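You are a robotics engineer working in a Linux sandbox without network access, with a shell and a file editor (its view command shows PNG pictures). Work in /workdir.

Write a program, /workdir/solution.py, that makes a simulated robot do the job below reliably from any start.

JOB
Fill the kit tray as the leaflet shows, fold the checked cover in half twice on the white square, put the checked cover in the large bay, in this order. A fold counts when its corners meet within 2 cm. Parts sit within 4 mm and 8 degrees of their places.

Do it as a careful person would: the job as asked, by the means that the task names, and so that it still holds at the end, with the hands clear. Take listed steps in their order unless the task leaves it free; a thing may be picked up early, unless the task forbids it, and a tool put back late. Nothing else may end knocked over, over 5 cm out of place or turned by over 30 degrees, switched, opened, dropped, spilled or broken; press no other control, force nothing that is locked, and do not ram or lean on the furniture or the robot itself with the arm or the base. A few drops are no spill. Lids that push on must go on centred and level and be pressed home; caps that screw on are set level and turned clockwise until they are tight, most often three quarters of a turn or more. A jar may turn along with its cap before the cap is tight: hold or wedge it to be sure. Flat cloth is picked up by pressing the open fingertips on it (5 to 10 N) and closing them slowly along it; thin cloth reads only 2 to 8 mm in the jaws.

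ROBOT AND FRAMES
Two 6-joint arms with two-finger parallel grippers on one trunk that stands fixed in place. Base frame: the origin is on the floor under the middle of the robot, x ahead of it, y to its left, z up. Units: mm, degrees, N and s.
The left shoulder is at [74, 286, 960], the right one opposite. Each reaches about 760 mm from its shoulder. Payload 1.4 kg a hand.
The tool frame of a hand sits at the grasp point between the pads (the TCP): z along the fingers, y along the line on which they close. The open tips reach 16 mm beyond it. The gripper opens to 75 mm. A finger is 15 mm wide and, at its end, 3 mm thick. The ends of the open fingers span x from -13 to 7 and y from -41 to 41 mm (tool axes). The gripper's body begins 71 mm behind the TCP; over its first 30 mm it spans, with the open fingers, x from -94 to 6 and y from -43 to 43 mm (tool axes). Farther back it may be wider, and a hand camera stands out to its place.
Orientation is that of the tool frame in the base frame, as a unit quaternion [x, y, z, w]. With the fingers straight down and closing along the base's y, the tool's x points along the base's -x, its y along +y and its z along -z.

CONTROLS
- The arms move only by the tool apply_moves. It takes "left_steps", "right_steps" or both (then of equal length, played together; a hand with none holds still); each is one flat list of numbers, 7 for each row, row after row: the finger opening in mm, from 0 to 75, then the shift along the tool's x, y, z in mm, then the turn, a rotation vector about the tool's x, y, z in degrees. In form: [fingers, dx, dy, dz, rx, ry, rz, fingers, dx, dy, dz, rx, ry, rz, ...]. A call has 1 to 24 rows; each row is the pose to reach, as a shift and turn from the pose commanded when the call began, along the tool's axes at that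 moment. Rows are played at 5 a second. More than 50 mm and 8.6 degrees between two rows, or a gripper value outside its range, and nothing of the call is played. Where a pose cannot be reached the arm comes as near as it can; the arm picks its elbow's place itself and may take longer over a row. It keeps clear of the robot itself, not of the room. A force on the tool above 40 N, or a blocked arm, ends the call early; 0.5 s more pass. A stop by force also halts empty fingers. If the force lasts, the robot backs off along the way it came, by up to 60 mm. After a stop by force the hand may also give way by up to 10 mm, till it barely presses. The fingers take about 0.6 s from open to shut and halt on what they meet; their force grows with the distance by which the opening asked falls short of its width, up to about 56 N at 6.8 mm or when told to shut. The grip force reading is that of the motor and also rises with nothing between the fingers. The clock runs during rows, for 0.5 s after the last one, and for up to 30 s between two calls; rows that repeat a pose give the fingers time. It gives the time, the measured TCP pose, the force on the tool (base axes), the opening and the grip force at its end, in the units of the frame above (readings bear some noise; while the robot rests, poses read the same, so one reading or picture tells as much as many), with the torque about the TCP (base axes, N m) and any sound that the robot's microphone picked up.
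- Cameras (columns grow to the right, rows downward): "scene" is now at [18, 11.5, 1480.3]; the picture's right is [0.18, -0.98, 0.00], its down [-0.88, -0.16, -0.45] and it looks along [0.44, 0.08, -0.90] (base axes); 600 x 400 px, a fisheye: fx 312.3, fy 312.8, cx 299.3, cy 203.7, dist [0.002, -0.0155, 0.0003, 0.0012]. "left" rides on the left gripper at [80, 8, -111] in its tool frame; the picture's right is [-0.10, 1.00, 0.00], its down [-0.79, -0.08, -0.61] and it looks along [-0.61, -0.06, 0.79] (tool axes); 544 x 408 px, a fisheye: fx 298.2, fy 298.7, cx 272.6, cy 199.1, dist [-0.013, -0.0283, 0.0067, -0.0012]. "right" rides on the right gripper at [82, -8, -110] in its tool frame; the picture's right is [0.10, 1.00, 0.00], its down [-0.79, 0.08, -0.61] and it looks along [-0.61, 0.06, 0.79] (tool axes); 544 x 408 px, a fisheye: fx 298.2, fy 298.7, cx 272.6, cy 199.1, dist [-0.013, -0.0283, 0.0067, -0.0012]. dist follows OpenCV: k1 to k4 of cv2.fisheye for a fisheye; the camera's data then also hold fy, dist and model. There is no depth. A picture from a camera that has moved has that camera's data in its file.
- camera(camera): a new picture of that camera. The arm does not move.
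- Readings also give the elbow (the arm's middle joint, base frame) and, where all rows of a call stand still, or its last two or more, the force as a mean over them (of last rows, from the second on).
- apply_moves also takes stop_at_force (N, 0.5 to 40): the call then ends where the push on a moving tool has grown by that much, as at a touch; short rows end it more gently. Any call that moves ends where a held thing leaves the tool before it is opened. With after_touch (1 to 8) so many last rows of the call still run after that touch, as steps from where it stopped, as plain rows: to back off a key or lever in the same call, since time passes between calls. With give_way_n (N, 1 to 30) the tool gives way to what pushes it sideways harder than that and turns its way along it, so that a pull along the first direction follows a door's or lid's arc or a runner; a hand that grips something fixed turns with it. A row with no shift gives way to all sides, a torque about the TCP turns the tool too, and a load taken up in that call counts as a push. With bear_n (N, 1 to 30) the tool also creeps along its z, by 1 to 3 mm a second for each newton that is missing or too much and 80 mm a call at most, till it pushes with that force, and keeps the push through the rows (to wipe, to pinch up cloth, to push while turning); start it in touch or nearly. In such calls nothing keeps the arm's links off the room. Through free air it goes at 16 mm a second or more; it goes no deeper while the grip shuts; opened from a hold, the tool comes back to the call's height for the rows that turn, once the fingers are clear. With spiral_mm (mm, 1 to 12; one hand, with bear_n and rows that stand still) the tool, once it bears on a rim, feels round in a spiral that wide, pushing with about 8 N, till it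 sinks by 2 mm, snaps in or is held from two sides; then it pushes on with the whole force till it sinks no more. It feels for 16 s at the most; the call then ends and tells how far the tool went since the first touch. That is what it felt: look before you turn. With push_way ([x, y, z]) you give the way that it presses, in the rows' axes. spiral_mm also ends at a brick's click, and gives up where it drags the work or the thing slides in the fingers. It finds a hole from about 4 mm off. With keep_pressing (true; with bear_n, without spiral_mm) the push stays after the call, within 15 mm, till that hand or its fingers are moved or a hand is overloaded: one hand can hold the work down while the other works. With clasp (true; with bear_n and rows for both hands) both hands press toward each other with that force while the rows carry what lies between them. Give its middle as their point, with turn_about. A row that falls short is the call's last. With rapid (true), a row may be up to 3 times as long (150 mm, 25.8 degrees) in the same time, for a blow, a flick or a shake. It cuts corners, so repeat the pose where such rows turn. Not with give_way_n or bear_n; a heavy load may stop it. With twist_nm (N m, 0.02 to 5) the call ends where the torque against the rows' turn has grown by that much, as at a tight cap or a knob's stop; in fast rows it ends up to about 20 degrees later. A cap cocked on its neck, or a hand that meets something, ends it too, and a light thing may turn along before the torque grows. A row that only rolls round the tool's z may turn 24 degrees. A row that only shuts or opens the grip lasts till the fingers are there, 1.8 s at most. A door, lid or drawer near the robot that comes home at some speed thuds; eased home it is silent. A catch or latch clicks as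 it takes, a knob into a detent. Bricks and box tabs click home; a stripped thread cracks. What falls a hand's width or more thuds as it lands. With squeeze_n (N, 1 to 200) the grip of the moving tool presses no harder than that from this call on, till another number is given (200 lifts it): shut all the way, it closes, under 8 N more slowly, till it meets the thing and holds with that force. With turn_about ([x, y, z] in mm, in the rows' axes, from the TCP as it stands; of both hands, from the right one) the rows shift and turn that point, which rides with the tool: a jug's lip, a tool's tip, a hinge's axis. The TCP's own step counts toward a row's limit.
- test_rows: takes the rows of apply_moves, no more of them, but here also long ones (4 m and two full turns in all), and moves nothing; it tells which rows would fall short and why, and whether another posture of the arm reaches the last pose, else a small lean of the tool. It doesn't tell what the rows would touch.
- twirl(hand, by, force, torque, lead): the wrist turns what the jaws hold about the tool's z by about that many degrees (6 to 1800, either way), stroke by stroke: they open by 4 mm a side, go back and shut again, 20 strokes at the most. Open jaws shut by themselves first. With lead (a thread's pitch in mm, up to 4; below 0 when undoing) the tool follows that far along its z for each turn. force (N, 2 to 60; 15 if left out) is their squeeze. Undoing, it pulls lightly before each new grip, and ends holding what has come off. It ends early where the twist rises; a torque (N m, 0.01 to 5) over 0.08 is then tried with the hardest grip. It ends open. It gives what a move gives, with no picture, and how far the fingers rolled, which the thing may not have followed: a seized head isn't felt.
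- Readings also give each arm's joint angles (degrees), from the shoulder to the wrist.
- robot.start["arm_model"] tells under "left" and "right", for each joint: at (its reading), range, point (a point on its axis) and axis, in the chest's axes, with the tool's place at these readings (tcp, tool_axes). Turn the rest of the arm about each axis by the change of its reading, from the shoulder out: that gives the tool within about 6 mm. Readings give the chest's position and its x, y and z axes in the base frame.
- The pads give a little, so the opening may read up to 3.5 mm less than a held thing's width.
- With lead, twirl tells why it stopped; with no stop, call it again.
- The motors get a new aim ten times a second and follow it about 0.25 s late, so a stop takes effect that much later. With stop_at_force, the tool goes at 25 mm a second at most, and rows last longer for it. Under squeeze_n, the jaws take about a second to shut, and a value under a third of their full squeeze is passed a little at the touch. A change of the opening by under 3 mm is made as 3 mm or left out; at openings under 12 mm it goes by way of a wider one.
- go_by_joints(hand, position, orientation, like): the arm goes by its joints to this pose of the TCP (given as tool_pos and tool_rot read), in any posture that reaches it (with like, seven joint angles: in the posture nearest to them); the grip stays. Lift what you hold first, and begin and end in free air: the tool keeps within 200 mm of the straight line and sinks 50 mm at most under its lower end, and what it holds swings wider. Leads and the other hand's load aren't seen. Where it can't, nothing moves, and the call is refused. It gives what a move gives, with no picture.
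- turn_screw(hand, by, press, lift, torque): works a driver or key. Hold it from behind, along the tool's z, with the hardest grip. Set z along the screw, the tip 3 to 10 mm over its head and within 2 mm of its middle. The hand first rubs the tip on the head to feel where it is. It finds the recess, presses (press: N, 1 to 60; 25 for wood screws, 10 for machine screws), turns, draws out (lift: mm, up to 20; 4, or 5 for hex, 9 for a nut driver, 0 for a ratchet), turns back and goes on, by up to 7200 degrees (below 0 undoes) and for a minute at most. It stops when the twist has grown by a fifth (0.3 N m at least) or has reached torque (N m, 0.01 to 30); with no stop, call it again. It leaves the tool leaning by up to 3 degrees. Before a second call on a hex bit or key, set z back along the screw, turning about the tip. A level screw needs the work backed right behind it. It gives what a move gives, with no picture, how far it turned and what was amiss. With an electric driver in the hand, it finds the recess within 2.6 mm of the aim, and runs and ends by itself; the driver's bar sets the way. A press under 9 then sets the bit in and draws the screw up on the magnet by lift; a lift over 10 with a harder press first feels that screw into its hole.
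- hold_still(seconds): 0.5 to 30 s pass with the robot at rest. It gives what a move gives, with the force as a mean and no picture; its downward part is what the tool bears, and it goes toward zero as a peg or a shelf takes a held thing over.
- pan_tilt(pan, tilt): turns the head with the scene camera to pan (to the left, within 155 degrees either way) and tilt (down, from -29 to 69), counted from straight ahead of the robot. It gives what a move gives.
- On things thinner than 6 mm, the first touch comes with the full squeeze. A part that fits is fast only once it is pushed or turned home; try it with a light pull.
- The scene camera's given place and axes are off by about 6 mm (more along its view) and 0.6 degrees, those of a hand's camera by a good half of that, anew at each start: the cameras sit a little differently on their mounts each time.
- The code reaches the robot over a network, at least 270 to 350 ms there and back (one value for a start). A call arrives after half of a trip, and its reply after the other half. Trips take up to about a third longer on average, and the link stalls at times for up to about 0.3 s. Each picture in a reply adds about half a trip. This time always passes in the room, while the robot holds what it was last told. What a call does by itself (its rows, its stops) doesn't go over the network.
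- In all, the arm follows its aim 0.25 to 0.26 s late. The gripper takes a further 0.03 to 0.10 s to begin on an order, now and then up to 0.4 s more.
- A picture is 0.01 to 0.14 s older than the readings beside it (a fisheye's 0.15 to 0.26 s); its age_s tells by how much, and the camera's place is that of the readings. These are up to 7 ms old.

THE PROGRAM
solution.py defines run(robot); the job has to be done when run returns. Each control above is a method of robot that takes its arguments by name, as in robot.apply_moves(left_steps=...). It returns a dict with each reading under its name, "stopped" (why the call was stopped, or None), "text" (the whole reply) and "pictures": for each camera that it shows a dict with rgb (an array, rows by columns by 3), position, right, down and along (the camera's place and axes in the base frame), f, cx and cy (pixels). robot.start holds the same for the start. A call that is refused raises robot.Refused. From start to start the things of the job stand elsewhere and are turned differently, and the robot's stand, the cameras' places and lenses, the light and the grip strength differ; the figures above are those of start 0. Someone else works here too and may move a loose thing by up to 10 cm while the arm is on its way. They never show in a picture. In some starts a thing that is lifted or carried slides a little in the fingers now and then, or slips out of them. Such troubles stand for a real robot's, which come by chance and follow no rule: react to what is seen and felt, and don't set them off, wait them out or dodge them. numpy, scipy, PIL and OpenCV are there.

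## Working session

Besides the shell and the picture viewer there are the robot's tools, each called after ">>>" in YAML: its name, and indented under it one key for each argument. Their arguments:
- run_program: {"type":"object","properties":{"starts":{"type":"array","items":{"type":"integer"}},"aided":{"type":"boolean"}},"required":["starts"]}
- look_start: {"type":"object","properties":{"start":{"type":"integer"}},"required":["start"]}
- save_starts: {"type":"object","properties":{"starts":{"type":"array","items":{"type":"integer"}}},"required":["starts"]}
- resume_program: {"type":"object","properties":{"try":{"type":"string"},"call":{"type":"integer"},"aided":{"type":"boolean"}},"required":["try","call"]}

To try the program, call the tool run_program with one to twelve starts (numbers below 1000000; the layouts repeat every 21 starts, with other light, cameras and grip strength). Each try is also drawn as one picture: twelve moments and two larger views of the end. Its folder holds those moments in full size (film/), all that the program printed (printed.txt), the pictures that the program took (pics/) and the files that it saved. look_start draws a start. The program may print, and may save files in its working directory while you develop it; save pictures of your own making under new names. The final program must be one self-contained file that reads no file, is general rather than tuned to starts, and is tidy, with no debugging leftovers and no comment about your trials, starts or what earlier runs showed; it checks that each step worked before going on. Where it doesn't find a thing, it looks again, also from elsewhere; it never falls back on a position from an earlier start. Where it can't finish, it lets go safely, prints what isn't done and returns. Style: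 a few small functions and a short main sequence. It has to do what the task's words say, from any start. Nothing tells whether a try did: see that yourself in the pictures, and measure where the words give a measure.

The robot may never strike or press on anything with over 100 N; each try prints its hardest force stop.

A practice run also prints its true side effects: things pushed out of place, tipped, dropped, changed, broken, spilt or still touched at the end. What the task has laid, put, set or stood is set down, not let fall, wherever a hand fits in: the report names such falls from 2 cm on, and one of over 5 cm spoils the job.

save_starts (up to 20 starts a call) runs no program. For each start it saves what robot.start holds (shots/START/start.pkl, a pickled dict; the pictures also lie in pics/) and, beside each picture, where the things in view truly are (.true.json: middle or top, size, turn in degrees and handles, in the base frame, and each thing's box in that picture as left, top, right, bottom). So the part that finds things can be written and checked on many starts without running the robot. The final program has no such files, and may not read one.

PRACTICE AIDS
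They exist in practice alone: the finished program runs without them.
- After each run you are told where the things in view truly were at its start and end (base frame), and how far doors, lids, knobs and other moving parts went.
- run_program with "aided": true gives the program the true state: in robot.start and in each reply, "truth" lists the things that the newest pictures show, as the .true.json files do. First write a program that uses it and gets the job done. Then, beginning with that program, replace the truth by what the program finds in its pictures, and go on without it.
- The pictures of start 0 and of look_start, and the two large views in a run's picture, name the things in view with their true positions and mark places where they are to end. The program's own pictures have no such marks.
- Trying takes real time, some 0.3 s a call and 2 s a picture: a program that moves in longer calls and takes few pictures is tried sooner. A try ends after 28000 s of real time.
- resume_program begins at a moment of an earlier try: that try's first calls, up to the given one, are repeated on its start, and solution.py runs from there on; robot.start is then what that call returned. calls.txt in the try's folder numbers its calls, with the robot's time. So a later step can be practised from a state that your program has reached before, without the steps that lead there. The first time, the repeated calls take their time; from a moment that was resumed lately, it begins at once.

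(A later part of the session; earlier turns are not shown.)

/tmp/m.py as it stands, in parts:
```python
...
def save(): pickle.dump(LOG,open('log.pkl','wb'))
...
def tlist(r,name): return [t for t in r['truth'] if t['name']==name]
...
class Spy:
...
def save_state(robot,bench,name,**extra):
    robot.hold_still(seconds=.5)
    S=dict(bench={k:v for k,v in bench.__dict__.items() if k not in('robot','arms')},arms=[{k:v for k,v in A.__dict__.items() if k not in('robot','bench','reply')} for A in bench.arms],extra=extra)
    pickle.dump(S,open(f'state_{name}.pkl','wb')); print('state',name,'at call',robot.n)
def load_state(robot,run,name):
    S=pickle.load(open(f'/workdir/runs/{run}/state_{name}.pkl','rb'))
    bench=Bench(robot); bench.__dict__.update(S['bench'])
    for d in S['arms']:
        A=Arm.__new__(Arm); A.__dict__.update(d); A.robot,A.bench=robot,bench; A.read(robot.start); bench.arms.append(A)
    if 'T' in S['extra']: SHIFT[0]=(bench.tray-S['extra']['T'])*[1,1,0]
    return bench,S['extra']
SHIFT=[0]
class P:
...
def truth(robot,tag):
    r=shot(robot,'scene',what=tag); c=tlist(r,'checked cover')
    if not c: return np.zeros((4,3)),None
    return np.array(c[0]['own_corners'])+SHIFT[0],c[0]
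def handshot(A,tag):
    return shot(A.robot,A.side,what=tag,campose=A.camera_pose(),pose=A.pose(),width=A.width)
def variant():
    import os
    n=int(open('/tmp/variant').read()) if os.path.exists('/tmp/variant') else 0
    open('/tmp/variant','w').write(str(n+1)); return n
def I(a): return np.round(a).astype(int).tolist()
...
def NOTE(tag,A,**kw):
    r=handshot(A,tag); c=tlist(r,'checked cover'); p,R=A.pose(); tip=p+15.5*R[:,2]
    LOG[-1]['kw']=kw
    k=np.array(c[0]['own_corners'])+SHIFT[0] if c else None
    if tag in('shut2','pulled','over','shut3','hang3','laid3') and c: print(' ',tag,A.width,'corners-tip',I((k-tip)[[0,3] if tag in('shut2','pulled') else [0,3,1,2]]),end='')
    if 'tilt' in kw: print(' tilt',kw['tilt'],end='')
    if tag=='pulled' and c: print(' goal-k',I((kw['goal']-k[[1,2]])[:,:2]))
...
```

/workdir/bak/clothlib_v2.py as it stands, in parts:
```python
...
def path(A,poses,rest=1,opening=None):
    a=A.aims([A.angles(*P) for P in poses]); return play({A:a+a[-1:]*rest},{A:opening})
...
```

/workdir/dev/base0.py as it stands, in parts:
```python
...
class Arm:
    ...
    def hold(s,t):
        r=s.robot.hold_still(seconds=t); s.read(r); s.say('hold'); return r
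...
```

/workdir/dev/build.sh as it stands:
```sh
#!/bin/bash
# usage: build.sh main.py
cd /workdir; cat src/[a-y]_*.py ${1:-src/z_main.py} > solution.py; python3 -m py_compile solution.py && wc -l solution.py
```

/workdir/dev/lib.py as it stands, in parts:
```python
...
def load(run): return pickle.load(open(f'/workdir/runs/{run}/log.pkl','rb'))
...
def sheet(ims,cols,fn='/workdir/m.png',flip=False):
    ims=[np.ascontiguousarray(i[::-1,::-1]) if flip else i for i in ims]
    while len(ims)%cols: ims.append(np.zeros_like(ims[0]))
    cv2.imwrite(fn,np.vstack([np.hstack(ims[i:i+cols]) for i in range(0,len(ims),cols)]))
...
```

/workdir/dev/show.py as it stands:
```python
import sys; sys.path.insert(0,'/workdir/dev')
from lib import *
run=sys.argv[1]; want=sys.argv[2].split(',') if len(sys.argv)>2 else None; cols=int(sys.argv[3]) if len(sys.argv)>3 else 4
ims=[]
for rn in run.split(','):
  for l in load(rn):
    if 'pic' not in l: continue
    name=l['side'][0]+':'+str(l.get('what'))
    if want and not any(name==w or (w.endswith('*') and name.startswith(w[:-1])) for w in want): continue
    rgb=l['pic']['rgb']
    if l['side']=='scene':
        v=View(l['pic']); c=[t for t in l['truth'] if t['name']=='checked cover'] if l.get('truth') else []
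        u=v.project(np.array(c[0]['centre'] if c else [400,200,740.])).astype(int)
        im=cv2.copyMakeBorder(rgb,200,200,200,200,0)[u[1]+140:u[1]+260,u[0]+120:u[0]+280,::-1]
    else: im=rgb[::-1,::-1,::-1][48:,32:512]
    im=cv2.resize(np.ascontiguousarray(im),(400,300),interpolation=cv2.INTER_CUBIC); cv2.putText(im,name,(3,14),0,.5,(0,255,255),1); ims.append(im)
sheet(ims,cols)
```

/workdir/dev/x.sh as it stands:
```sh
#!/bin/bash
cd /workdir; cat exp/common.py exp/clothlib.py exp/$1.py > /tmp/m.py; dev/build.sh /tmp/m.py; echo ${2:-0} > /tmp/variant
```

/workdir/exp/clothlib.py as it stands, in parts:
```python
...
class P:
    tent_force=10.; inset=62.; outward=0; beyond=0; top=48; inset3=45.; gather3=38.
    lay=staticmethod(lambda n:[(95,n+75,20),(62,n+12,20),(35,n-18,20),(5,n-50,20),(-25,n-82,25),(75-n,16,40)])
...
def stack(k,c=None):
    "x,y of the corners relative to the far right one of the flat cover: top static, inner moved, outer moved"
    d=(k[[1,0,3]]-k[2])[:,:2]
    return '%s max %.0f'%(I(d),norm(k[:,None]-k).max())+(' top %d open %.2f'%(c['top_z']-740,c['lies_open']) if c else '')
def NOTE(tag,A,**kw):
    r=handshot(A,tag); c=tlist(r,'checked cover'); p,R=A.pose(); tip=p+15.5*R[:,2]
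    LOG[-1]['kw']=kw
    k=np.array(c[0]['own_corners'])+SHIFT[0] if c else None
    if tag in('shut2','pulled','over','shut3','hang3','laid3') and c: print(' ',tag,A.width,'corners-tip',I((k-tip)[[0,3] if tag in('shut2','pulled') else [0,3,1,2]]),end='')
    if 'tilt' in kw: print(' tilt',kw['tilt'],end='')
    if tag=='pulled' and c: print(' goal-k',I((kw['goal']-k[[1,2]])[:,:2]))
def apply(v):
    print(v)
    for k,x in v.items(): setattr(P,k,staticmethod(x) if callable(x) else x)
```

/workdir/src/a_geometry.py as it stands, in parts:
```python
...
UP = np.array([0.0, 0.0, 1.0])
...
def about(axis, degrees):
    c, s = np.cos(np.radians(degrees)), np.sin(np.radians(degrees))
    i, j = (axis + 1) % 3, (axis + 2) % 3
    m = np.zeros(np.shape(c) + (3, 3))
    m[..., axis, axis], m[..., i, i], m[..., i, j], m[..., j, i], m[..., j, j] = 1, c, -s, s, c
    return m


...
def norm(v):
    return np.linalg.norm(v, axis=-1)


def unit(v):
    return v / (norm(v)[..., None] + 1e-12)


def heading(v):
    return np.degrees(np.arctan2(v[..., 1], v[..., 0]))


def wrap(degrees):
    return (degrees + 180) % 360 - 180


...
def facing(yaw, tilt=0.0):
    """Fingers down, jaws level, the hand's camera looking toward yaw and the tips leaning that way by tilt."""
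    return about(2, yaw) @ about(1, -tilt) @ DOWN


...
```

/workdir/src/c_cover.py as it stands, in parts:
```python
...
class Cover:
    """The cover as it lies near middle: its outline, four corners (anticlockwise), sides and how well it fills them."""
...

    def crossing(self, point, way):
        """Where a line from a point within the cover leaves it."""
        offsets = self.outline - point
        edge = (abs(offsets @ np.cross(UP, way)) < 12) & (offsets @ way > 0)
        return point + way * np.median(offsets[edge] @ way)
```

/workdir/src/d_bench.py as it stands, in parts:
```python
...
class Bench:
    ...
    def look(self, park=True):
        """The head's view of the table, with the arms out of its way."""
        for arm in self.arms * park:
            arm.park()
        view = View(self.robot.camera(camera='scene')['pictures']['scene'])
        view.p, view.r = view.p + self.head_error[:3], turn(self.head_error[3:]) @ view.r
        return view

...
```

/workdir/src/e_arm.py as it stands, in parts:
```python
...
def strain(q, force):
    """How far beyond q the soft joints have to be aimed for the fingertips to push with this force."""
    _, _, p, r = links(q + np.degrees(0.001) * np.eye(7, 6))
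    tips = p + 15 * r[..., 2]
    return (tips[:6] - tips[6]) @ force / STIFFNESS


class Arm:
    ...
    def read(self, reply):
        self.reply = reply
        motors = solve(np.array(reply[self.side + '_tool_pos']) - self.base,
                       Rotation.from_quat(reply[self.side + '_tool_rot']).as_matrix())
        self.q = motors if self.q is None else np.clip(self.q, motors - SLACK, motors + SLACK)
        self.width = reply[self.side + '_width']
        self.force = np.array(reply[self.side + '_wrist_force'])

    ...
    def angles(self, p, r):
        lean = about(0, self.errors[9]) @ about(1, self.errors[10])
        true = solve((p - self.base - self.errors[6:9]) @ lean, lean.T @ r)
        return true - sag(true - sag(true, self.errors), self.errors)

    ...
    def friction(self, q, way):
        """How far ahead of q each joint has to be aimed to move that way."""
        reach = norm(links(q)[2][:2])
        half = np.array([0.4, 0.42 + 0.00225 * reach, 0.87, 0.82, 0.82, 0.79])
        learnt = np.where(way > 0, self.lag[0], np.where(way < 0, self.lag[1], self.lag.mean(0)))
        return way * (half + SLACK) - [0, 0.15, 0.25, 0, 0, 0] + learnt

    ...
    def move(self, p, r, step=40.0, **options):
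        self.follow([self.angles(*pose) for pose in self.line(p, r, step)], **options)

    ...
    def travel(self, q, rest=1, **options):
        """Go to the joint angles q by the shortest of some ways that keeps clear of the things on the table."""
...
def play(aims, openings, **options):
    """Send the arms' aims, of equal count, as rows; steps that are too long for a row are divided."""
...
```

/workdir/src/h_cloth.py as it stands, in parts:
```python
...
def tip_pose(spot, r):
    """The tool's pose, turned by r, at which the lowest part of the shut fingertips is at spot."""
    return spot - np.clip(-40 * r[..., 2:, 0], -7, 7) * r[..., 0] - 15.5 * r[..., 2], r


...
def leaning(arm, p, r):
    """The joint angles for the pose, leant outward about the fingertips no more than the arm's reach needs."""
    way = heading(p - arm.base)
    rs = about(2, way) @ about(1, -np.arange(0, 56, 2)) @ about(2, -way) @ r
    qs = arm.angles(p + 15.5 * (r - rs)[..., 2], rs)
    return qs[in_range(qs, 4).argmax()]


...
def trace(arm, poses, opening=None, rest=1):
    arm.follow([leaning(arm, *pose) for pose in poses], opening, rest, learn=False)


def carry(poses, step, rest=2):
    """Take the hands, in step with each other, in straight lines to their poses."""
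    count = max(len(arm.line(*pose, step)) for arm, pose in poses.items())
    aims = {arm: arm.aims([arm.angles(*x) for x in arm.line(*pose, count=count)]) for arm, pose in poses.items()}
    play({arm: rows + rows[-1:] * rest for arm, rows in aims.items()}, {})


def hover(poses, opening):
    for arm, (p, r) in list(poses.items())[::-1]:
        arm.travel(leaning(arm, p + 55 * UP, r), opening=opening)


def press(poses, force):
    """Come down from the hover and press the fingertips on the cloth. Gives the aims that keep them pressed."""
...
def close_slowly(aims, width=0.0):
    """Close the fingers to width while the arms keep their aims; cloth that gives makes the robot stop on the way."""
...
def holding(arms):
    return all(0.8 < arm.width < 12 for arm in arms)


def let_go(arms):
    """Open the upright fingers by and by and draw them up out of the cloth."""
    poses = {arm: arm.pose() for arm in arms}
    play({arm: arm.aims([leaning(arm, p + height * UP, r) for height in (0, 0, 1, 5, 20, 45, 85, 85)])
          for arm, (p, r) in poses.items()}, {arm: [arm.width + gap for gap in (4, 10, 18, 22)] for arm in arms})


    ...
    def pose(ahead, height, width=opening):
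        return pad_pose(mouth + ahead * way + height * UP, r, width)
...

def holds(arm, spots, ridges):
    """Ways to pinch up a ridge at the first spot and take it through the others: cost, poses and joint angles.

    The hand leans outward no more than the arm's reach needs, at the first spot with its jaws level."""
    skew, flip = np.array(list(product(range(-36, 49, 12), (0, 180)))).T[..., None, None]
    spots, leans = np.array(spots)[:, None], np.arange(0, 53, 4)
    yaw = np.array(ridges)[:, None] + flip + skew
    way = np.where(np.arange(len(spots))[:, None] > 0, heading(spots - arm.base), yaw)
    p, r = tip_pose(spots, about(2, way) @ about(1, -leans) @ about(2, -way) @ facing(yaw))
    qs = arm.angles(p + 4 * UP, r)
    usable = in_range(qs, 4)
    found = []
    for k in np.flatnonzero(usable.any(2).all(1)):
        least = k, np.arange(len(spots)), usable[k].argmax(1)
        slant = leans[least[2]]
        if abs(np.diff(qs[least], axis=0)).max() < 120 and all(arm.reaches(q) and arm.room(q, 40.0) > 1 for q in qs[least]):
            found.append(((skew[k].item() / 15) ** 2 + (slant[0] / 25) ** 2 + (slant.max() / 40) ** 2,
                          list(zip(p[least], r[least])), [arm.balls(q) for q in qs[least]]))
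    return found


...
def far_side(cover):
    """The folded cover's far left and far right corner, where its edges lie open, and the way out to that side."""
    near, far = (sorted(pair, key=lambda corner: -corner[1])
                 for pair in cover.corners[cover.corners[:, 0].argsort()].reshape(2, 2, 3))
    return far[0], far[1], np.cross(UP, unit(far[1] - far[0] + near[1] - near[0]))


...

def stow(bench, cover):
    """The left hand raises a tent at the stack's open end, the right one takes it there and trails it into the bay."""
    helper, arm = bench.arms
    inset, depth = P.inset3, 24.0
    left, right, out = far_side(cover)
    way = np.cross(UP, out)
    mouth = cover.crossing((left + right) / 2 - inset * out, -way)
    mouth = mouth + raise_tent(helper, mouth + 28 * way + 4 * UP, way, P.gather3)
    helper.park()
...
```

>>> resume_program:
  try: "059_start9"
  call: 75
  aided: true

```text
start 9: the program ran to its end; ended at 234 s after 24 calls; force stops 0; side effects: none; picture: runs/062_start9/film.png
truly, at the start (base frame, mm): thread spool middle [698.0, -395.0, 768.0], turned 22.0 degrees; thread spool middle [553.0, -143.0, 768.0], turned -168.0 degrees; braid reel middle [395.0, -449.0, 760.0], turned -39.0 degrees; needle tube middle [520.0, -239.0, 769.0], turned -92.0 degrees; button tin middle [634.0, 46.0, 760.0], turned 123.0 degrees; pincushion middle [612.0, -322.0, 763.0], turned -173.0 degrees; checked cover middle [429.0, 167.0, 741.0], its own corners [[261.0, 311.0, 741.0], [285.0, 10.0, 742.0], [588.0, 28.0, 741.0], [564.0, 330.0, 741.0]], 100% lying open; white square top [435.0, 140.0, 740.0], turned -90.0 degrees; large bay top [375.0, -290.0, 745.0], turned -90.0 degrees; kit tray middle [375.0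, -225.0, 758.0], turned -90.0 degrees
truly, at the end (base frame, mm): thread spool middle [698.0, -395.0, 768.0], turned 22.0 degrees; thread spool middle [553.0, -143.0, 768.0], turned -168.0 degrees; braid reel middle [395.0, -449.0, 760.0], turned -39.0 degrees; needle tube middle [520.0, -239.0, 769.0], turned -92.0 degrees; button tin middle [634.0, 46.0, 760.0], turned 123.0 degrees; pincushion middle [612.0, -322.0, 763.0], turned -173.0 degrees; checked cover middle [360.0, 172.0, 743.0], its own corners [[419.0, 328.0, 742.0], [431.0, 27.0, 741.0], [435.0, 24.0, 742.0], [419.0, 323.0, 743.0]], 51% lying open; white square top [435.0, 140.0, 740.0], turned -90.0 degrees; large bay top [375.0, -290.0, 745.0], turned -90.0 degrees
{'gather': 36, 'twice': 1}
g 37.6 [-21, -19] [-1, -1, 1] up 37.3 [-3, -2] [3, -1, 10] g 37.4 [-23, -21] [-1, 1, 1] up 37.3 [-7, -6] [1, -2, 10] free 37.3 [-7, -5] [2, -1, 57] mouth 74.3 [-7, -5] [-1, 82, 40]
```

>>> resume_program:
  try: "059_start9"
  call: 75
  aided: true

```text
start 9: the program ran to its end; ended at 222 s after 16 calls; force stops 0; side effects: none; picture: runs/063_start9/film.png
truly, at the start (base frame, mm): thread spool middle [698.0, -395.0, 768.0], turned 22.0 degrees; thread spool middle [553.0, -143.0, 768.0], turned -168.0 degrees; braid reel middle [395.0, -449.0, 760.0], turned -39.0 degrees; needle tube middle [520.0, -239.0, 769.0], turned -92.0 degrees; button tin middle [634.0, 46.0, 760.0], turned 123.0 degrees; pincushion middle [612.0, -322.0, 763.0], turned -173.0 degrees; checked cover middle [429.0, 167.0, 741.0], its own corners [[261.0, 311.0, 741.0], [285.0, 10.0, 742.0], [588.0, 28.0, 741.0], [564.0, 330.0, 741.0]], 100% lying open; white square top [435.0, 140.0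, 740.0], turned -90.0 degrees; large bay top [375.0, -290.0, 745.0], turned -90.0 degrees; kit tray middle [375.0, -225.0, 758.0], turned -90.0 degrees
truly, at the end (base frame, mm): thread spool middle [698.0, -395.0, 768.0], turned 22.0 degrees; thread spool middle [553.0, -143.0, 768.0], turned -168.0 degrees; braid reel middle [395.0, -449.0, 760.0], turned -39.0 degrees; needle tube middle [520.0, -239.0, 769.0], turned -92.0 degrees; button tin middle [634.0, 46.0, 760.0], turned 123.0 degrees; pincushion middle [612.0, -322.0, 763.0], turned -173.0 degrees; checked cover middle [358.0, 170.0, 744.0], its own corners [[402.0, 328.0, 741.0], [432.0, 28.0, 741.0], [435.0, 25.0, 742.0], [402.0, 323.0, 743.0]], 47% lying open; white square top [435.0, 140.0, 740.0], turned -90.0 degrees; large bay top [375.0, -290.0, 745.0], turned -90.0 degrees
{'gather': 50, 'force': 16.0, 'd': 70}
g 22.7 [-32, -28] [-3, 1, 1] up 25.0 [-25, -23] [3, -1, 11] free 25.0 [-24, -22] [2, -1, 57] mouth 74.0 [-24, -22] [-2, 85, 40]
```

```bash
cd /workdir; python3 dev/show.py 060_start9,061_start9,062_start9,063_start9 'l:free,l:mouth' 4
```

```text
(no output)
```

View /workdir/m.png

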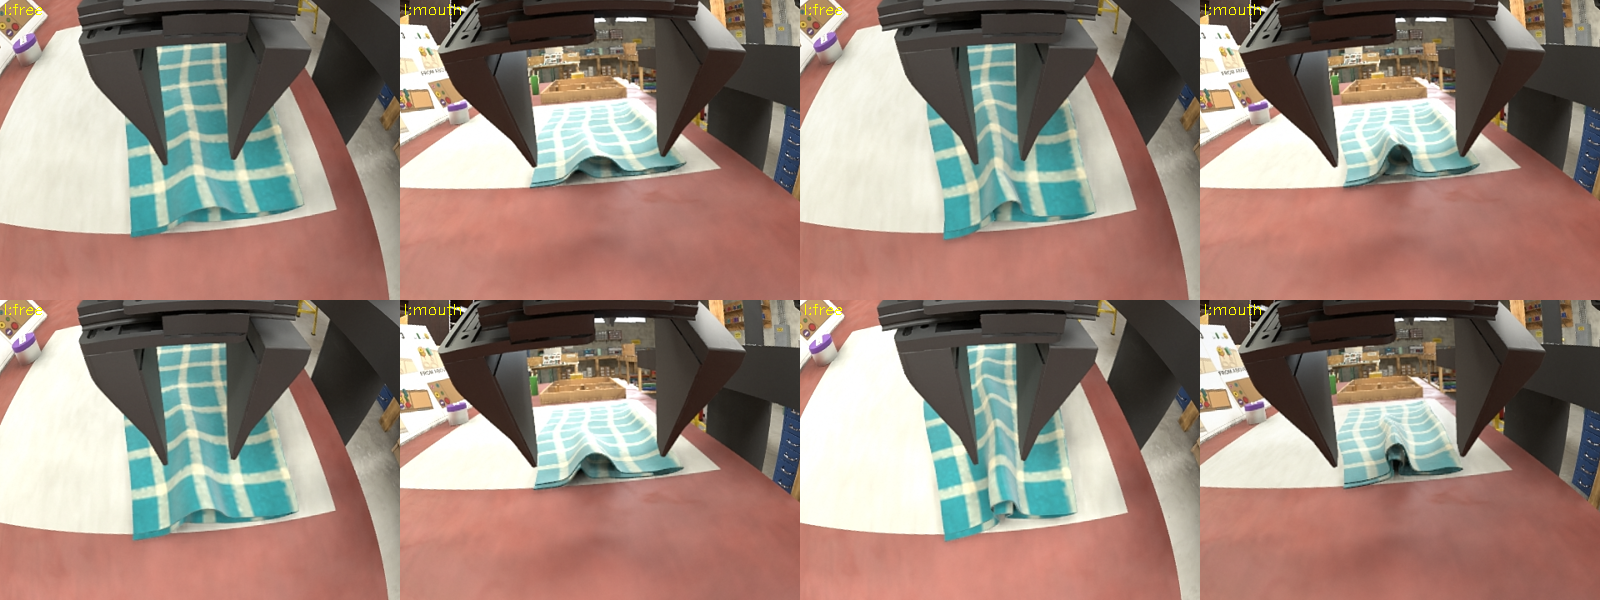

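```bash
cd /workdir; python3 - <<'E'
import sys; sys.path.insert(0,'/workdir/dev')
from lib import *
ims=[]
for run in '060_start9,061_start9,062_start9,063_start9'.split(','):
    for l in load(run):
        if l.get('what')=='mouth': ims.append(cv2.resize(np.ascontiguousarray(l['pic']['rgb'][::-1,::-1,::-1][205:285,180:390]),None,fx=3,fy=3,interpolation=cv2.INTER_CUBIC))
sheet(ims,2)
E
```

```text
(no output)
```

View /workdir/m.png

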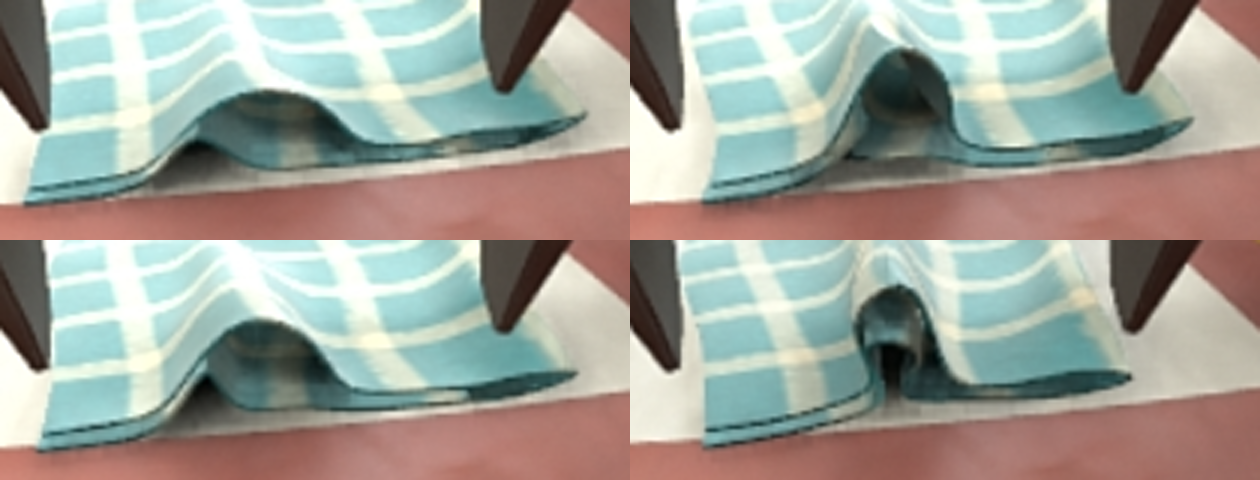

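```bash
cd /workdir; for d in runs/04[4-9]* runs/05[0-8]*; do echo "== $d"; cut -c1-260 $d/printed.txt | head -7; done
```

```text
== runs/044_start1
{'step': 40, 'roll': 35} {}
off 0.5=3.0 shut 3.0 [64, 61] [23, -38, -40, 24] hang [1, 9, 23, 17]
=> [[-14, -5], [-78, 0], [-75, -9]] max 78 top 30 open 0.28
state folded at call 30
 clamp w 7.8 [-12, -3, -7] [-10, -11, -5]>7.8=4.1 hang 3.3 [45, 72, 53, 53]
=> [[-19, 3], [-15, -7], [-15, -8]] max 22 top 33 open 0.25 in bay [16.  4. 10.] [89. 83.  1.]
== runs/045_start1
{'h': 6, 'roll': 35} {'depth': 55}
off 0.5>7.4=3.3 shut 3.3 [80, 70] [25, -45, -49, 31] hang [1, 21, 37, 29]
=> [[18, -26], [-12, 5], [-2, -3]] max 43 top 26 open 0.27
state folded at call 31
 clamp w 6.3 [-2, 1, -5] [2, -8, -4]>6.3>6.7>5.5=7.0 hang 7.0 [61, 77, 79, 85]
=> [[16, -5], [3, -4], [5, 10]] max 23 top 41 open 0.23 in bay [ 2.  4. 12.] [56. 61.  1.]
== runs/046_start1
{'h': 6, 'step': 40, 'roll': 35, 'd': 80} {'depth': 36}
off 0.5=3.7 shut 3.7 [74, 69] [29, -41, -44, 31] hang [16, 27, 33, 36]
=> [[-11, 3], [-28, 20], [-27, 24]] max 36 top 32 open 0.28
state folded at call 28
 clamp w 3.0 [-1, -1, -4] [-1, -16, -4]=3.0 hang 3.0 [3, 51, 52, 2]
=> [[-89, 84], [-91, 123], [-21, 9]] max 154 top 46 open 0.25 in bay [-19.  38.  17.] [-72. 171.  25.]
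== runs/047_start1
{'mid': 44, 'mid2': 44, 'h': 8, 'roll': 35, 'step': 40} {}
off 0.5=3.0 shut 3.0 [66, 62] [25, -37, -40, 26] hang [1, 16, 21, 23]
=> [[-20, 4], [-46, 5], [-39, 3]] max 46 top 31 open 0.29
state folded at call 28
 clamp w 3.7 [-2, 2, -5] [0, -10, -4]=3.7 hang 3.3 [43, 70, 72, 79]
=> [[-26, 4], [-71, -28], [-37, 8]] max 79 top 46 open 0.25 in bay [ 1.  1. 13.] [ 41. 108.  22.]
== runs/048_start1
{'last': False}
 c0[166 164 y1 w74] g0[149 149 y0 w36] c1[149 149 y1 w74] g1[134 134 y0 w37] up[137 135 y0 w37]=3.0 shut[144 130 y0 w3] hang [16, 42, 48, 51]
=> [[-20, 7], [-34, -15], [-35, -7]] max 37 top 37 open 0.30
state folded at call 37
== runs/049_start1
{}
 c0[166 164 y1 w74] g0[148 149 y1 w37] c1[151 149 y1 w74] g1[135 133 y0 w37] up[136 136 y-0 w37]=3.0 shut[142 130 y0 w3] hang [17, 38, 56, 50]
=> [[-13, -14], [-54, 10], [-42, 1]] max 55 top 39 open 0.27
state folded at call 37
== runs/050_start1

 0 45 (74, 74) c[159 157 y1 w74] flat A(156 147) B(151 152)=3.0 shut A(130 92) B(122 93)
 8 45 (74, 74) c[176 125 y1 w74] flat A(173 114) B(161 104)=3.3 shut A(105 95) B(92 83)
 16 45 (74, 74) c[181 125 y2 w74] flat A(181 113) B(177 103)=4.8 shut A(92 116) B(91 104)
 0 45 (50, 74, 62) c[175 127 y3 w74] flat A(148 114) B(175 106)=3.7 shut A(81 83) B(102 77)
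 -8 45 (74, 74) c[161 127 y2 w74] flat A(156 114) B(175 112)=3.3 shut A(101 88) B(120 84)
== runs/051_start1
{'bias': 7}
 c[166 164 y1 w74]=3.0 shut A(121 116) B(112 121) hang [35, 52, 49, 37]
=> [[-14, -5], [-19, 9], [-4, -7]] max 23 top 30 open 0.27
state folded at call 34
== runs/052_start1
{'bias': 14}
 c[166 166 y1 w74]=3.0 shut A(113 124) B(106 124) hang [27, 44, 43, 32]
=> [[-11, -21], [-23, 13], [-8, -2]] max 37 top 30 open 0.26
state folded at call 35
== runs/053_start1
{'bias': 4, 'ws': ((48, 32), (74, 38), (60, 38))}
 c[166 166 y1 w48]=2.2 shut A(124 113) B(109 114) hang [14, 53, 45, 45]
=> [[-36, -17], [-39, 5], [-37, 2]] max 40 top 33 open 0.30
state folded at call 41
== runs/054_start1
{'sense': -1, 'to': -60}
 c[166 166 y1 w74]=3.3 shut A(114 97) B(113 99) hang [36, 51, 60, 63]
=> [[24, 9], [15, 24], [19, 27]] max 33 top 29 open 0.28
state folded at call 33
== runs/055_start1
[ -6.3  35.1 114.4  33.4   2.7 -84.5]
tent [[-13.   6.   1.]
 [-14.  -0.   3.]]
[ 27.4  70.7  65.1  85.1 -48.1 -46.5] 4.574658038382495
## 13 run>tent>travel>follow>play  ['r as the arm can: row 18 (row 18: joint 4 at its end (1 is at the shoulder); short by 10.0 mm and 4.0 degrees)']
w 2.2
2.2 [[4, 6], [-257, 12], [-252, 12]] max 277 | 2.2 [[-5, 8], [-152, 15], [-147, 15]] max 198 | 2.2 [[-12, 4], [-28, 10], [-23, 10]] max 95 | 2.2 [[-27, 21], [-23, 28], [-18, 29]] max 63 | 
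== runs/056_start1
{'d': 70} {}
tent [[-16.0, 5.0], [-17.0, -0.0]] w 3.0
3.0 [[-5, 5], [-20, 27], [-18, 27]] max 42 | 
=> [[-3, 5], [-13, 25], [-11, 24]] max 28 top 27 open 0.28
state folded at call 38
== runs/057_start1
{'d': 70} {'top': 38}
tent [[-14.0, 5.0], [-14.0, -0.0]] w 2.2
2.2 [[-7, 4], [-23, 38], [-21, 37]] max 58 | 
=> [[-2, 0], [-13, 29], [-12, 28]] max 32 top 31 open 0.28
state folded at call 39
== runs/058_start1
{}
[[-3, 5], [-12, 25], [-10, 24]] max 28
[-29.9  45.4  94.   43.3   2.6 -61.8]
tent [[2.0, 2.0], [5.0, 3.0], [3.0, 3.0], [2.0, 3.0]]
[ 33.4  55.1  95.  -12.6  45.  -47.1] 2.7042289235736234
w 4.4
hang 4.1 [[-4, 7], [-13, 20], [-16, 13]] max 24
```

```bash
cd /workdir; cat > exp/k2.py <<'E'
def gather(arm,p,r,inward,amount,force,pin,start=74.,step=4):
    press({arm:(p,r)},force); push=strain(arm.angles(p,r),-force*UP)
    q0,q1=arm.angles(p,r),arm.angles(p+20*inward,r); way=np.where(abs(q1-q0)>.5,np.sign(q1-q0),arm.way) if pin else arm.way
    for _ in range(4):
        ws=np.maximum(start-amount,np.arange(min(arm.width,arm.opening)-step,start-amount-3*step,-step))
        rows=[arm.angles(p+inward*pin*(start-w)/2,r)+arm.friction(q0,way)+push for w in ws]
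        if not play({arm:rows},{arm:ws})['stopped']: break
    return p+inward*pin*amount/2
def tent_test(robot,bench,d=62,amount=36,force=10.,pin=1.,inset=18,step=4):
    arm=bench.arms[0]; cover=Cover(bench.look(),bench.square); k0,c=truth(robot,'0')
    left,right,out=far_side(cover); way=np.cross(out,UP); mouth=cover.crossing((left+right)/2-d*out,-way)
    p,r=tip_pose(mouth+inset*way+2*UP,facing(heading(way))); p0=p
    def note(tag):
        x=handshot(arm,tag); k=np.array(tlist(x,'checked cover')[0]['own_corners'])+SHIFT[0]; print(tag,arm.width,I((k-k0)[[0,3],0]),I(arm.pose()[0]-p0),end=' ')
    hover({arm:(p,r)},74.)
    p=gather(arm,p,r,-out,amount,force,pin,step=step); note('g'); p=p*[0,0,1]+arm.pose()[0]*[1,1,0]
    arm.move(p+9*UP,r,rest=2)
    trace(arm,[(p+h*UP,r) for h in (12,20,35,55)])
    note('free')
    q=leaning(arm,*tip_pose(mouth-60*way+40*UP,facing(heading(way),35))); arm.travel(q,opening=74.,rest=2); note('mouth')
VAR=[dict(d=62,amount=34),dict(d=72,amount=40,force=16.),dict(d=72,amount=42,force=16.,pin=.4)]
def run(robot):
  try:
    a=VAR[variant()]; print(a)
    robot=Spy(robot); bench,ex=load_state(robot,'059_start9','strip')
    tent_test(robot,bench,**a)
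  finally: save()
E
dev/x.sh k2; cat > dev/mouth.py <<'E'
import sys; sys.path.insert(0,'/workdir/dev')
from lib import *
ims=[]
for run in sys.argv[1].split(','):
    for l in load(run):
        if l.get('what')=='mouth': ims.append(cv2.resize(np.ascontiguousarray(l['pic']['rgb'][::-1,::-1,::-1][205:285,180:390]),None,fx=2.5,fy=2.5,interpolation=cv2.INTER_CUBIC))
sheet(ims,3)
E
```

```text
1178 solution.py
```

>>> resume_program:
  try: "059_start9"
  call: 75
  aided: true

```text
start 9: the program ran to its end; ended at 217 s after 13 calls; force stops 0; side effects: none; picture: runs/064_start9/film.png
truly, at the start (base frame, mm): thread spool middle [698.0, -395.0, 768.0], turned 22.0 degrees; thread spool middle [553.0, -143.0, 768.0], turned -168.0 degrees; braid reel middle [395.0, -449.0, 760.0], turned -39.0 degrees; needle tube middle [520.0, -239.0, 769.0], turned -92.0 degrees; button tin middle [634.0, 46.0, 760.0], turned 123.0 degrees; pincushion middle [612.0, -322.0, 763.0], turned -173.0 degrees; checked cover middle [429.0, 167.0, 741.0], its own corners [[261.0, 311.0, 741.0], [285.0, 10.0, 742.0], [588.0, 28.0, 741.0], [564.0, 330.0, 741.0]], 100% lying open; white square top [435.0, 140.0, 740.0], turned -90.0 degrees; large bay top [375.0, -290.0, 745.0], turned -90.0 degrees; kit tray middle [375.0, -225.0, 758.0], turned -90.0 degrees
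truly, at the end (base frame, mm): thread spool middle [698.0, -395.0, 768.0], turned 22.0 degrees; thread spool middle [553.0, -143.0, 768.0], turned -168.0 degrees; braid reel middle [395.0, -449.0, 760.0], turned -39.0 degrees; needle tube middle [520.0, -239.0, 769.0], turned -92.0 degrees; button tin middle [634.0, 46.0, 760.0], turned 123.0 degrees; pincushion middle [612.0, -322.0, 763.0], turned -173.0 degrees; checked cover middle [358.0, 167.0, 743.0], its own corners [[420.0, 325.0, 741.0], [433.0, 24.0, 741.0], [436.0, 22.0, 742.0], [419.0, 321.0, 743.0]], 52% lying open; white square top [435.0, 140.0, 740.0], turned -90.0 degrees; large bay top [375.0, -290.0, 745.0], turned -90.0 degrees
{'d': 62, 'amount': 34}
g 40.0 [-24, -23] [-7, 0, 2] free 40.1 [-6, -5] [-6, -2, 56] mouth 74.2 [-6, -5] [-1, 81, 39]
```

>>> resume_program:
  try: "059_start9"
  call: 75
  aided: true

```text
start 9: the program ran to its end; ended at 218 s after 14 calls; force stops 0; side effects: none; picture: runs/065_start9/film.png
truly, at the start (base frame, mm): thread spool middle [698.0, -395.0, 768.0], turned 22.0 degrees; thread spool middle [553.0, -143.0, 768.0], turned -168.0 degrees; braid reel middle [395.0, -449.0, 760.0], turned -39.0 degrees; needle tube middle [520.0, -239.0, 769.0], turned -92.0 degrees; button tin middle [634.0, 46.0, 760.0], turned 123.0 degrees; pincushion middle [612.0, -322.0, 763.0], turned -173.0 degrees; checked cover middle [429.0, 167.0, 741.0], its own corners [[261.0, 311.0, 741.0], [285.0, 10.0, 742.0], [588.0, 28.0, 741.0], [564.0, 330.0, 741.0]], 100% lying open; white square top [435.0, 140.0, 740.0], turned -90.0 degrees; large bay top [375.0, -290.0, 745.0], turned -90.0 degrees; kit tray middle [375.0, -225.0, 758.0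], turned -90.0 degrees
truly, at the end (base frame, mm): thread spool middle [698.0, -395.0, 768.0], turned 22.0 degrees; thread spool middle [553.0, -143.0, 768.0], turned -168.0 degrees; braid reel middle [395.0, -449.0, 760.0], turned -39.0 degrees; needle tube middle [520.0, -239.0, 769.0], turned -92.0 degrees; button tin middle [634.0, 46.0, 760.0], turned 123.0 degrees; pincushion middle [612.0, -322.0, 763.0], turned -173.0 degrees; checked cover middle [352.0, 167.0, 743.0], its own corners [[401.0, 328.0, 742.0], [434.0, 28.0, 741.0], [438.0, 26.0, 742.0], [393.0, 325.0, 743.0]], 50% lying open; white square top [435.0, 140.0, 740.0], turned -90.0 degrees; large bay top [375.0, -290.0, 745.0], turned -90.0 degrees
{'d': 72, 'amount': 40, 'force': 16.0}
g 33.3 [-32, -37] [-15, -1, 2] free 33.3 [-25, -31] [-12, -2, 56] mouth 74.0 [-25, -31] [0, 83, 40]
```

>>> resume_program:
  try: "059_start9"
  call: 75
  aided: true

```text
start 9: the program ran to its end; ended at 218 s after 14 calls; force stops 0; side effects: none; picture: runs/066_start9/film.png
truly, at the start (base frame, mm): thread spool middle [698.0, -395.0, 768.0], turned 22.0 degrees; thread spool middle [553.0, -143.0, 768.0], turned -168.0 degrees; braid reel middle [395.0, -449.0, 760.0], turned -39.0 degrees; needle tube middle [520.0, -239.0, 769.0], turned -92.0 degrees; button tin middle [634.0, 46.0, 760.0], turned 123.0 degrees; pincushion middle [612.0, -322.0, 763.0], turned -173.0 degrees; checked cover middle [429.0, 167.0, 741.0], its own corners [[261.0, 311.0, 741.0], [285.0, 10.0, 742.0], [588.0, 28.0, 741.0], [564.0, 330.0, 741.0]], 100% lying open; white square top [435.0, 140.0, 740.0], turned -90.0 degrees; large bay top [375.0, -290.0, 745.0], turned -90.0 degrees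; kit tray middle [375.0, -225.0, 758.0], turned -90.0 degrees
truly, at the end (base frame, mm): thread spool middle [698.0, -395.0, 768.0], turned 22.0 degrees; thread spool middle [553.0, -143.0, 768.0], turned -168.0 degrees; braid reel middle [395.0, -449.0, 760.0], turned -39.0 degrees; needle tube middle [520.0, -239.0, 769.0], turned -92.0 degrees; button tin middle [634.0, 46.0, 760.0], turned 123.0 degrees; pincushion middle [612.0, -322.0, 763.0], turned -173.0 degrees; checked cover middle [355.0, 168.0, 743.0], its own corners [[404.0, 327.0, 742.0], [433.0, 26.0, 741.0], [436.0, 24.0, 742.0], [403.0, 322.0, 743.0]], 50% lying open; white square top [435.0, 140.0, 740.0], turned -90.0 degrees; large bay top [375.0, -290.0, 745.0], turned -90.0 degrees
{'d': 72, 'amount': 42, 'force': 16.0, 'pin': 0.4}
g 32.2 [-29, -27] [-8, 0, 1] free 31.9 [-22, -21] [-5, -1, 57] mouth 74.5 [-22, -21] [-1, 83, 42]
```

```bash
cd /workdir; python3 dev/mouth.py 064_start9,065_start9,066_start9
```

```text
(no output)
```

View /workdir/m.png

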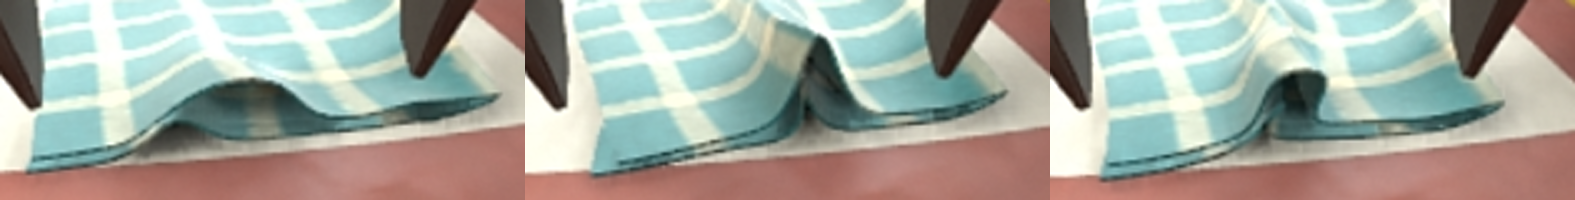

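```bash
cd /workdir; python3 - <<'E'
s=open('src/h_cloth.py').read()
s=s.replace('''def stow(bench, cover):''','''def fetch_corner(bench, cover, out):
    """Pinch the corner of the outer layer that has stayed behind, and lay it on the other three."""
    arm, left = bench.arms[0], np.cross(UP, out)
    corner, inward = cover.tip(out + 0.35 * left)
    goal, home = cover.tip(out - left)[0], unit(left - out)
    swing, grip, goal = wrap(heading(home) - heading(inward)), corner + P.corner_in * inward, goal + P.corner_to * home
    arc = [(0, 0), (0, 12), (0.1, 32), (0.5, P.corner_top), (0.9, 32), (1, 20), (1, 9)]
    spots = [grip + share * (goal - grip) + 4 * share * (1 - share) * P.bow * out + height * UP for share, height in arc]
    cost, poses, _ = min(holds(arm, spots, [heading(inward) + 90 + share * swing for share, _ in arc], P.skews), key=lambda hold: hold[0])
    hover({arm: poses[0]}, P.corner_open)
    close_slowly(press({arm: poses[0]}, 7.0))
    NOTE('pinched', arm, corner=corner, swing=swing, cost=cost)
    for pose in poses[1:]:
        carry({arm: pose}, 9, rest=0)
    NOTE('fetched', arm)
    held = holding([arm])
    let_go([arm])
    return held


def stow(bench, cover):''')
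s=s.replace('''def holds(arm, spots, ridges):''','''def holds(arm, spots, ridges, skews=range(-36, 49, 12)):''').replace("product(range(-36, 49, 12), (0, 180))","product(skews, (0, 180))")
open('src/h_cloth.py','w').write(s)
s=open('src/c_cover.py').read()
s=s.replace('''    def crossing(self''','''    def tip(self, way):
        """The corner that sticks out farthest along way, and the way in from it."""
        near = self.outline[(self.outline @ way).argmax()]
        inward = unit(self.outline[abs(norm(self.outline - near) - 45) < 10].mean(0) - near)
        corner = self.corner(near, *(near + about(2, side) @ inward for side in (45, -45)))
        return corner, inward

    def crossing(self''')
open('src/c_cover.py','w').write(s)
E
grep -n "ridge, span" -A3 src/h_cloth.py | head; sed -n '/^def holds/,/^    return found/p' src/h_cloth.py | head -14
```

```text
145:    ridge, span, plans = heading(grips[0] - grips[1]), norm(grips[0] - grips[1]), [(np.inf, None)]
146-    for x, aside in product((365, 385, 345, 325, 305), (20, -10)):
147-        if x < bench.square[0] - 105 or x + 175 > bench.leaflet[0] + LEAFLET[0, 0]:
148-            continue
def holds(arm, spots, ridges, skews=range(-36, 49, 12)):
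    """Ways to pinch up a ridge at the first spot and take it through the others: cost, poses and joint angles.

    The hand leans outward no more than the arm's reach needs, at the first spot with its jaws level."""
    skew, flip = np.array(list(product(skews, (0, 180)))).T[..., None, None]
    spots, leans = np.array(spots)[:, None], np.arange(0, 53, 4)
    yaw = np.array(ridges)[:, None] + flip + skew
    way = np.where(np.arange(len(spots))[:, None] > 0, heading(spots - arm.base), yaw)
    p, r = tip_pose(spots, about(2, way) @ about(1, -leans) @ about(2, -way) @ facing(yaw))
    qs = arm.angles(p + 4 * UP, r)
    usable = in_range(qs, 4)
    found = []
    for k in np.flatnonzero(usable.any(2).all(1)):
        least = k, np.arange(len(spots)), usable[k].argmax(1)
```

```bash
cd /workdir; sed -i 's/\[heading(inward) + 90 + share \* swing/[heading(inward) + share * swing/' src/h_cloth.py
sed -i 's/    tent_force=10.;/    corner_in=30.; corner_to=30.; corner_top=45; bow=0; corner_open=36.; skews=(0,-12,12)\n    tent_force=10.;/' exp/clothlib.py
sed -i "s/    if 'tilt' in kw/    if tag=='pinched' and c: print('corner err',I(kw['corner']-k[0]),'swing %.0f cost %.1f'%(kw['swing'],kw['cost']),A.width,end='')\n    if tag=='fetched' and c: print(' fetched',A.width,stack(k),I(k[0]-tip))\n    if 'tilt' in kw/" exp/clothlib.py
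cat > exp/k3.py <<'E'
VAR=[('059_start1',{}),('059_start9',{}),('059_start2',{})]
def run(robot):
  try:
    name,a=VAR[variant()]; apply(a)
    robot=Spy(robot); bench,ex=load_state(robot,name,'folded')
    cover=Cover(bench.look(),bench.square); k,c=truth(robot,'0'); print(stack(k,c))
    ok=fetch_corner(bench,cover,np.array([1.,0,0])); cover=Cover(bench.look(),bench.square); k,c=truth(robot,'2done')
    print('=>',ok,stack(k,c),cover.sides,'%.2f'%cover.filled); save_state(robot,bench,'folded',T=ex['T'])
  finally: save()
E
dev/x.sh k3
```

```text
1190 solution.py
```

>>> resume_program:
  try: "059_start1"
  call: 106
  aided: true

```text
start 1: the program ran to its end; ended at 308 s after 20 calls; force stops 0; side effects: none; picture: runs/067_start1/film.png
truly, at the start (base frame, mm): thread spool middle [525.0, -154.0, 768.0], turned -146.0 degrees; thread spool middle [674.0, -300.0, 768.0], turned -95.0 degrees; braid reel middle [589.0, -328.0, 760.0], turned -99.0 degrees; needle tube middle [514.0, -433.0, 769.0], turned -73.0 degrees; button tin middle [587.0, -66.0, 760.0], turned 68.0 degrees; pincushion middle [568.0, -243.0, 763.0], turned 92.0 degrees; checked cover middle [466.0, 197.0, 741.0], its own corners [[303.0, 347.0, 741.0], [316.0, 45.0, 742.0], [620.0, 53.0, 741.0], [606.0, 355.0, 741.0]], 100% lying open; white square top [435.0, 190.0, 740.0], turned -90.0 degrees; large bay top [375.0, -240.0, 745.0], turned -90.0 degrees; kit tray middle [375.0, -175.0, 758.0], turned -90.0 degrees
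truly, at the end (base frame, mm): thread spool middle [525.0, -154.0, 768.0], turned -146.0 degrees; thread spool middle [674.0, -300.0, 768.0], turned -95.0 degrees; braid reel middle [589.0, -328.0, 760.0], turned -99.0 degrees; needle tube middle [514.0, -433.0, 769.0], turned -73.0 degrees; button tin middle [587.0, -66.0, 760.0], turned 68.0 degrees; pincushion middle [568.0, -243.0, 763.0], turned 92.0 degrees; checked cover middle [380.0, 216.0, 747.0], its own corners [[443.0, 155.0, 764.0], [443.0, 139.0, 741.0], [451.0, 143.0, 741.0], [452.0, 145.0, 744.0]], 28% lying open; white square top [435.0, 190.0, 740.0], turned -90.0 degrees; large bay top [375.0, -240.0, 745.0], turned -90.0 degrees
{}
[[-8, -4], [38, 207], [0, 1]] max 216 top 31 open 0.38
corner err [5, 4, -11] swing -65 cost 0.0 2.2 fetched 2.2 [[-9, -4], [-4, 4], [0, 2]] max 19 [17, -17, 8]
=> True [[-8, -4], [-8, 12], [1, 2]] max 28 top 28 open 0.28 [155.4 163.1] 0.87
state folded at call 20
```

>>> resume_program:
  try: "059_start9"
  call: 102
  aided: true

```text
start 9: the program ran to its end; ended at 298 s after 21 calls; force stops 0; side effects: none; picture: runs/068_start9/film.png
truly, at the start (base frame, mm): thread spool middle [698.0, -395.0, 768.0], turned 22.0 degrees; thread spool middle [553.0, -143.0, 768.0], turned -168.0 degrees; braid reel middle [395.0, -449.0, 760.0], turned -39.0 degrees; needle tube middle [520.0, -239.0, 769.0], turned -92.0 degrees; button tin middle [634.0, 46.0, 760.0], turned 123.0 degrees; pincushion middle [612.0, -322.0, 763.0], turned -173.0 degrees; checked cover middle [429.0, 167.0, 741.0], its own corners [[261.0, 311.0, 741.0], [285.0, 10.0, 742.0], [588.0, 28.0, 741.0], [564.0, 330.0, 741.0]], 100% lying open; white square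 top [435.0, 140.0, 740.0], turned -90.0 degrees; large bay top [375.0, -290.0, 745.0], turned -90.0 degrees; kit tray middle [375.0, -225.0, 758.0], turned -90.0 degrees
truly, at the end (base frame, mm): thread spool middle [698.0, -395.0, 768.0], turned 22.0 degrees; thread spool middle [553.0, -143.0, 768.0], turned -168.0 degrees; braid reel middle [395.0, -449.0, 760.0], turned -39.0 degrees; needle tube middle [520.0, -239.0, 769.0], turned -92.0 degrees; button tin middle [634.0, 46.0, 760.0], turned 123.0 degrees; pincushion middle [612.0, -322.0, 763.0], turned -173.0 degrees; checked cover middle [379.0, 167.0, 747.0], its own corners [[455.0, 107.0, 754.0], [441.0, 92.0, 741.0], [448.0, 95.0, 741.0], [448.0, 90.0, 743.0]], 28% lying open; white square top [435.0, 140.0, 740.0], turned -90.0 degrees; large bay top [375.0, -290.0, 745.0], turned -90.0 degrees; fabric roll middle [380.0, 905.0, 775.0], turned -90.0 degrees; fabric roll middle [455.0, 905.0, 775.0], turned -90.0 degrees; fabric roll middle [380.0, 980.0, 775.0], turned -90.0 degrees
{}
[[-7, -3], [54, 171], [-1, -6]] max 185 top 30 open 0.37
corner err [-4, 0, -9] swing -59 cost 0.0 2.3 fetched 2.3 [[-7, -3], [4, 0], [0, -6]] max 21 [25, -22, 9]
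=> True [[-7, -3], [7, 12], [0, -5]] max 24 top 33 open 0.28 [152.9 156.3] 0.88
state folded at call 21
```

>>> resume_program:
  try: "059_start2"
  call: 105
  aided: true

```text
start 2: the program ran to its end; ended at 302 s after 21 calls; force stops 0; side effects: none; picture: runs/069_start2/film.png
truly, at the start (base frame, mm): thread spool middle [500.0, -15.0, 768.0], turned 65.0 degrees; thread spool middle [560.0, -70.0, 768.0], turned -77.0 degrees; braid reel middle [584.0, 31.0, 760.0], turned 19.0 degrees; needle tube middle [577.0, 160.0, 769.0], turned 54.0 degrees; button tin middle [470.0, 76.0, 760.0], turned 22.0 degrees; pincushion middle [583.0, -137.0, 763.0], turned 15.0 degrees; checked cover middle [362.0, 318.0, 741.0], its own corners [[232.0, 498.0, 741.0], [184.0, 200.0, 742.0], [483.0, 145.0, 741.0], [531.0, 444.0, 741.0]], 100% lying open; white square top [385.0, 290.0, 740.0], turned -90.0 degrees; large bay top [325.0, -140.0, 745.0], turned -90.0 degrees; leaflet middle [738.0, 162.0, 873.0], turned -89.0 degrees; kit tray middle [325.0, -75.0, 758.0], turned -90.0 degrees
truly, at the end (base frame, mm): thread spool middle [500.0, -15.0, 768.0], turned 65.0 degrees; thread spool middle [560.0, -70.0, 768.0], turned -77.0 degrees; braid reel middle [584.0, 31.0, 760.0], turned 19.0 degrees; needle tube middle [577.0, 160.0, 769.0], turned 54.0 degrees; button tin middle [470.0, 76.0, 760.0], turned 22.0 degrees; pincushion middle [583.0, -137.0, 763.0], turned 15.0 degrees; checked cover middle [378.0, 319.0, 746.0], its own corners [[466.0, 267.0, 749.0], [439.0, 243.0, 741.0], [446.0, 246.0, 741.0], [450.0, 246.0, 743.0]], 29% lying open; white square top [385.0, 290.0, 740.0], turned -90.0 degrees; large bay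 top [325.0, -140.0, 745.0], turned -90.0 degrees
{}
[[-7, -2], [58, 146], [-2, -5]] max 162 top 30 open 0.35
corner err [-7, -11, -7] swing -49 cost 0.0 2.4 fetched 2.4 [[-7, -3], [6, 4], [3, 0]] max 20 [36, -16, 6]
=> True [[-7, -3], [20, 21], [4, 0]] max 37 top 29 open 0.29 [154.7 155.9] 0.87
state folded at call 21
```

```bash
cd /workdir; python3 dev/show.py 067_start1,068_start9,069_start2 's:0,l:pinched,l:fetched,s:2done' 4
```

```text
(no output)
```

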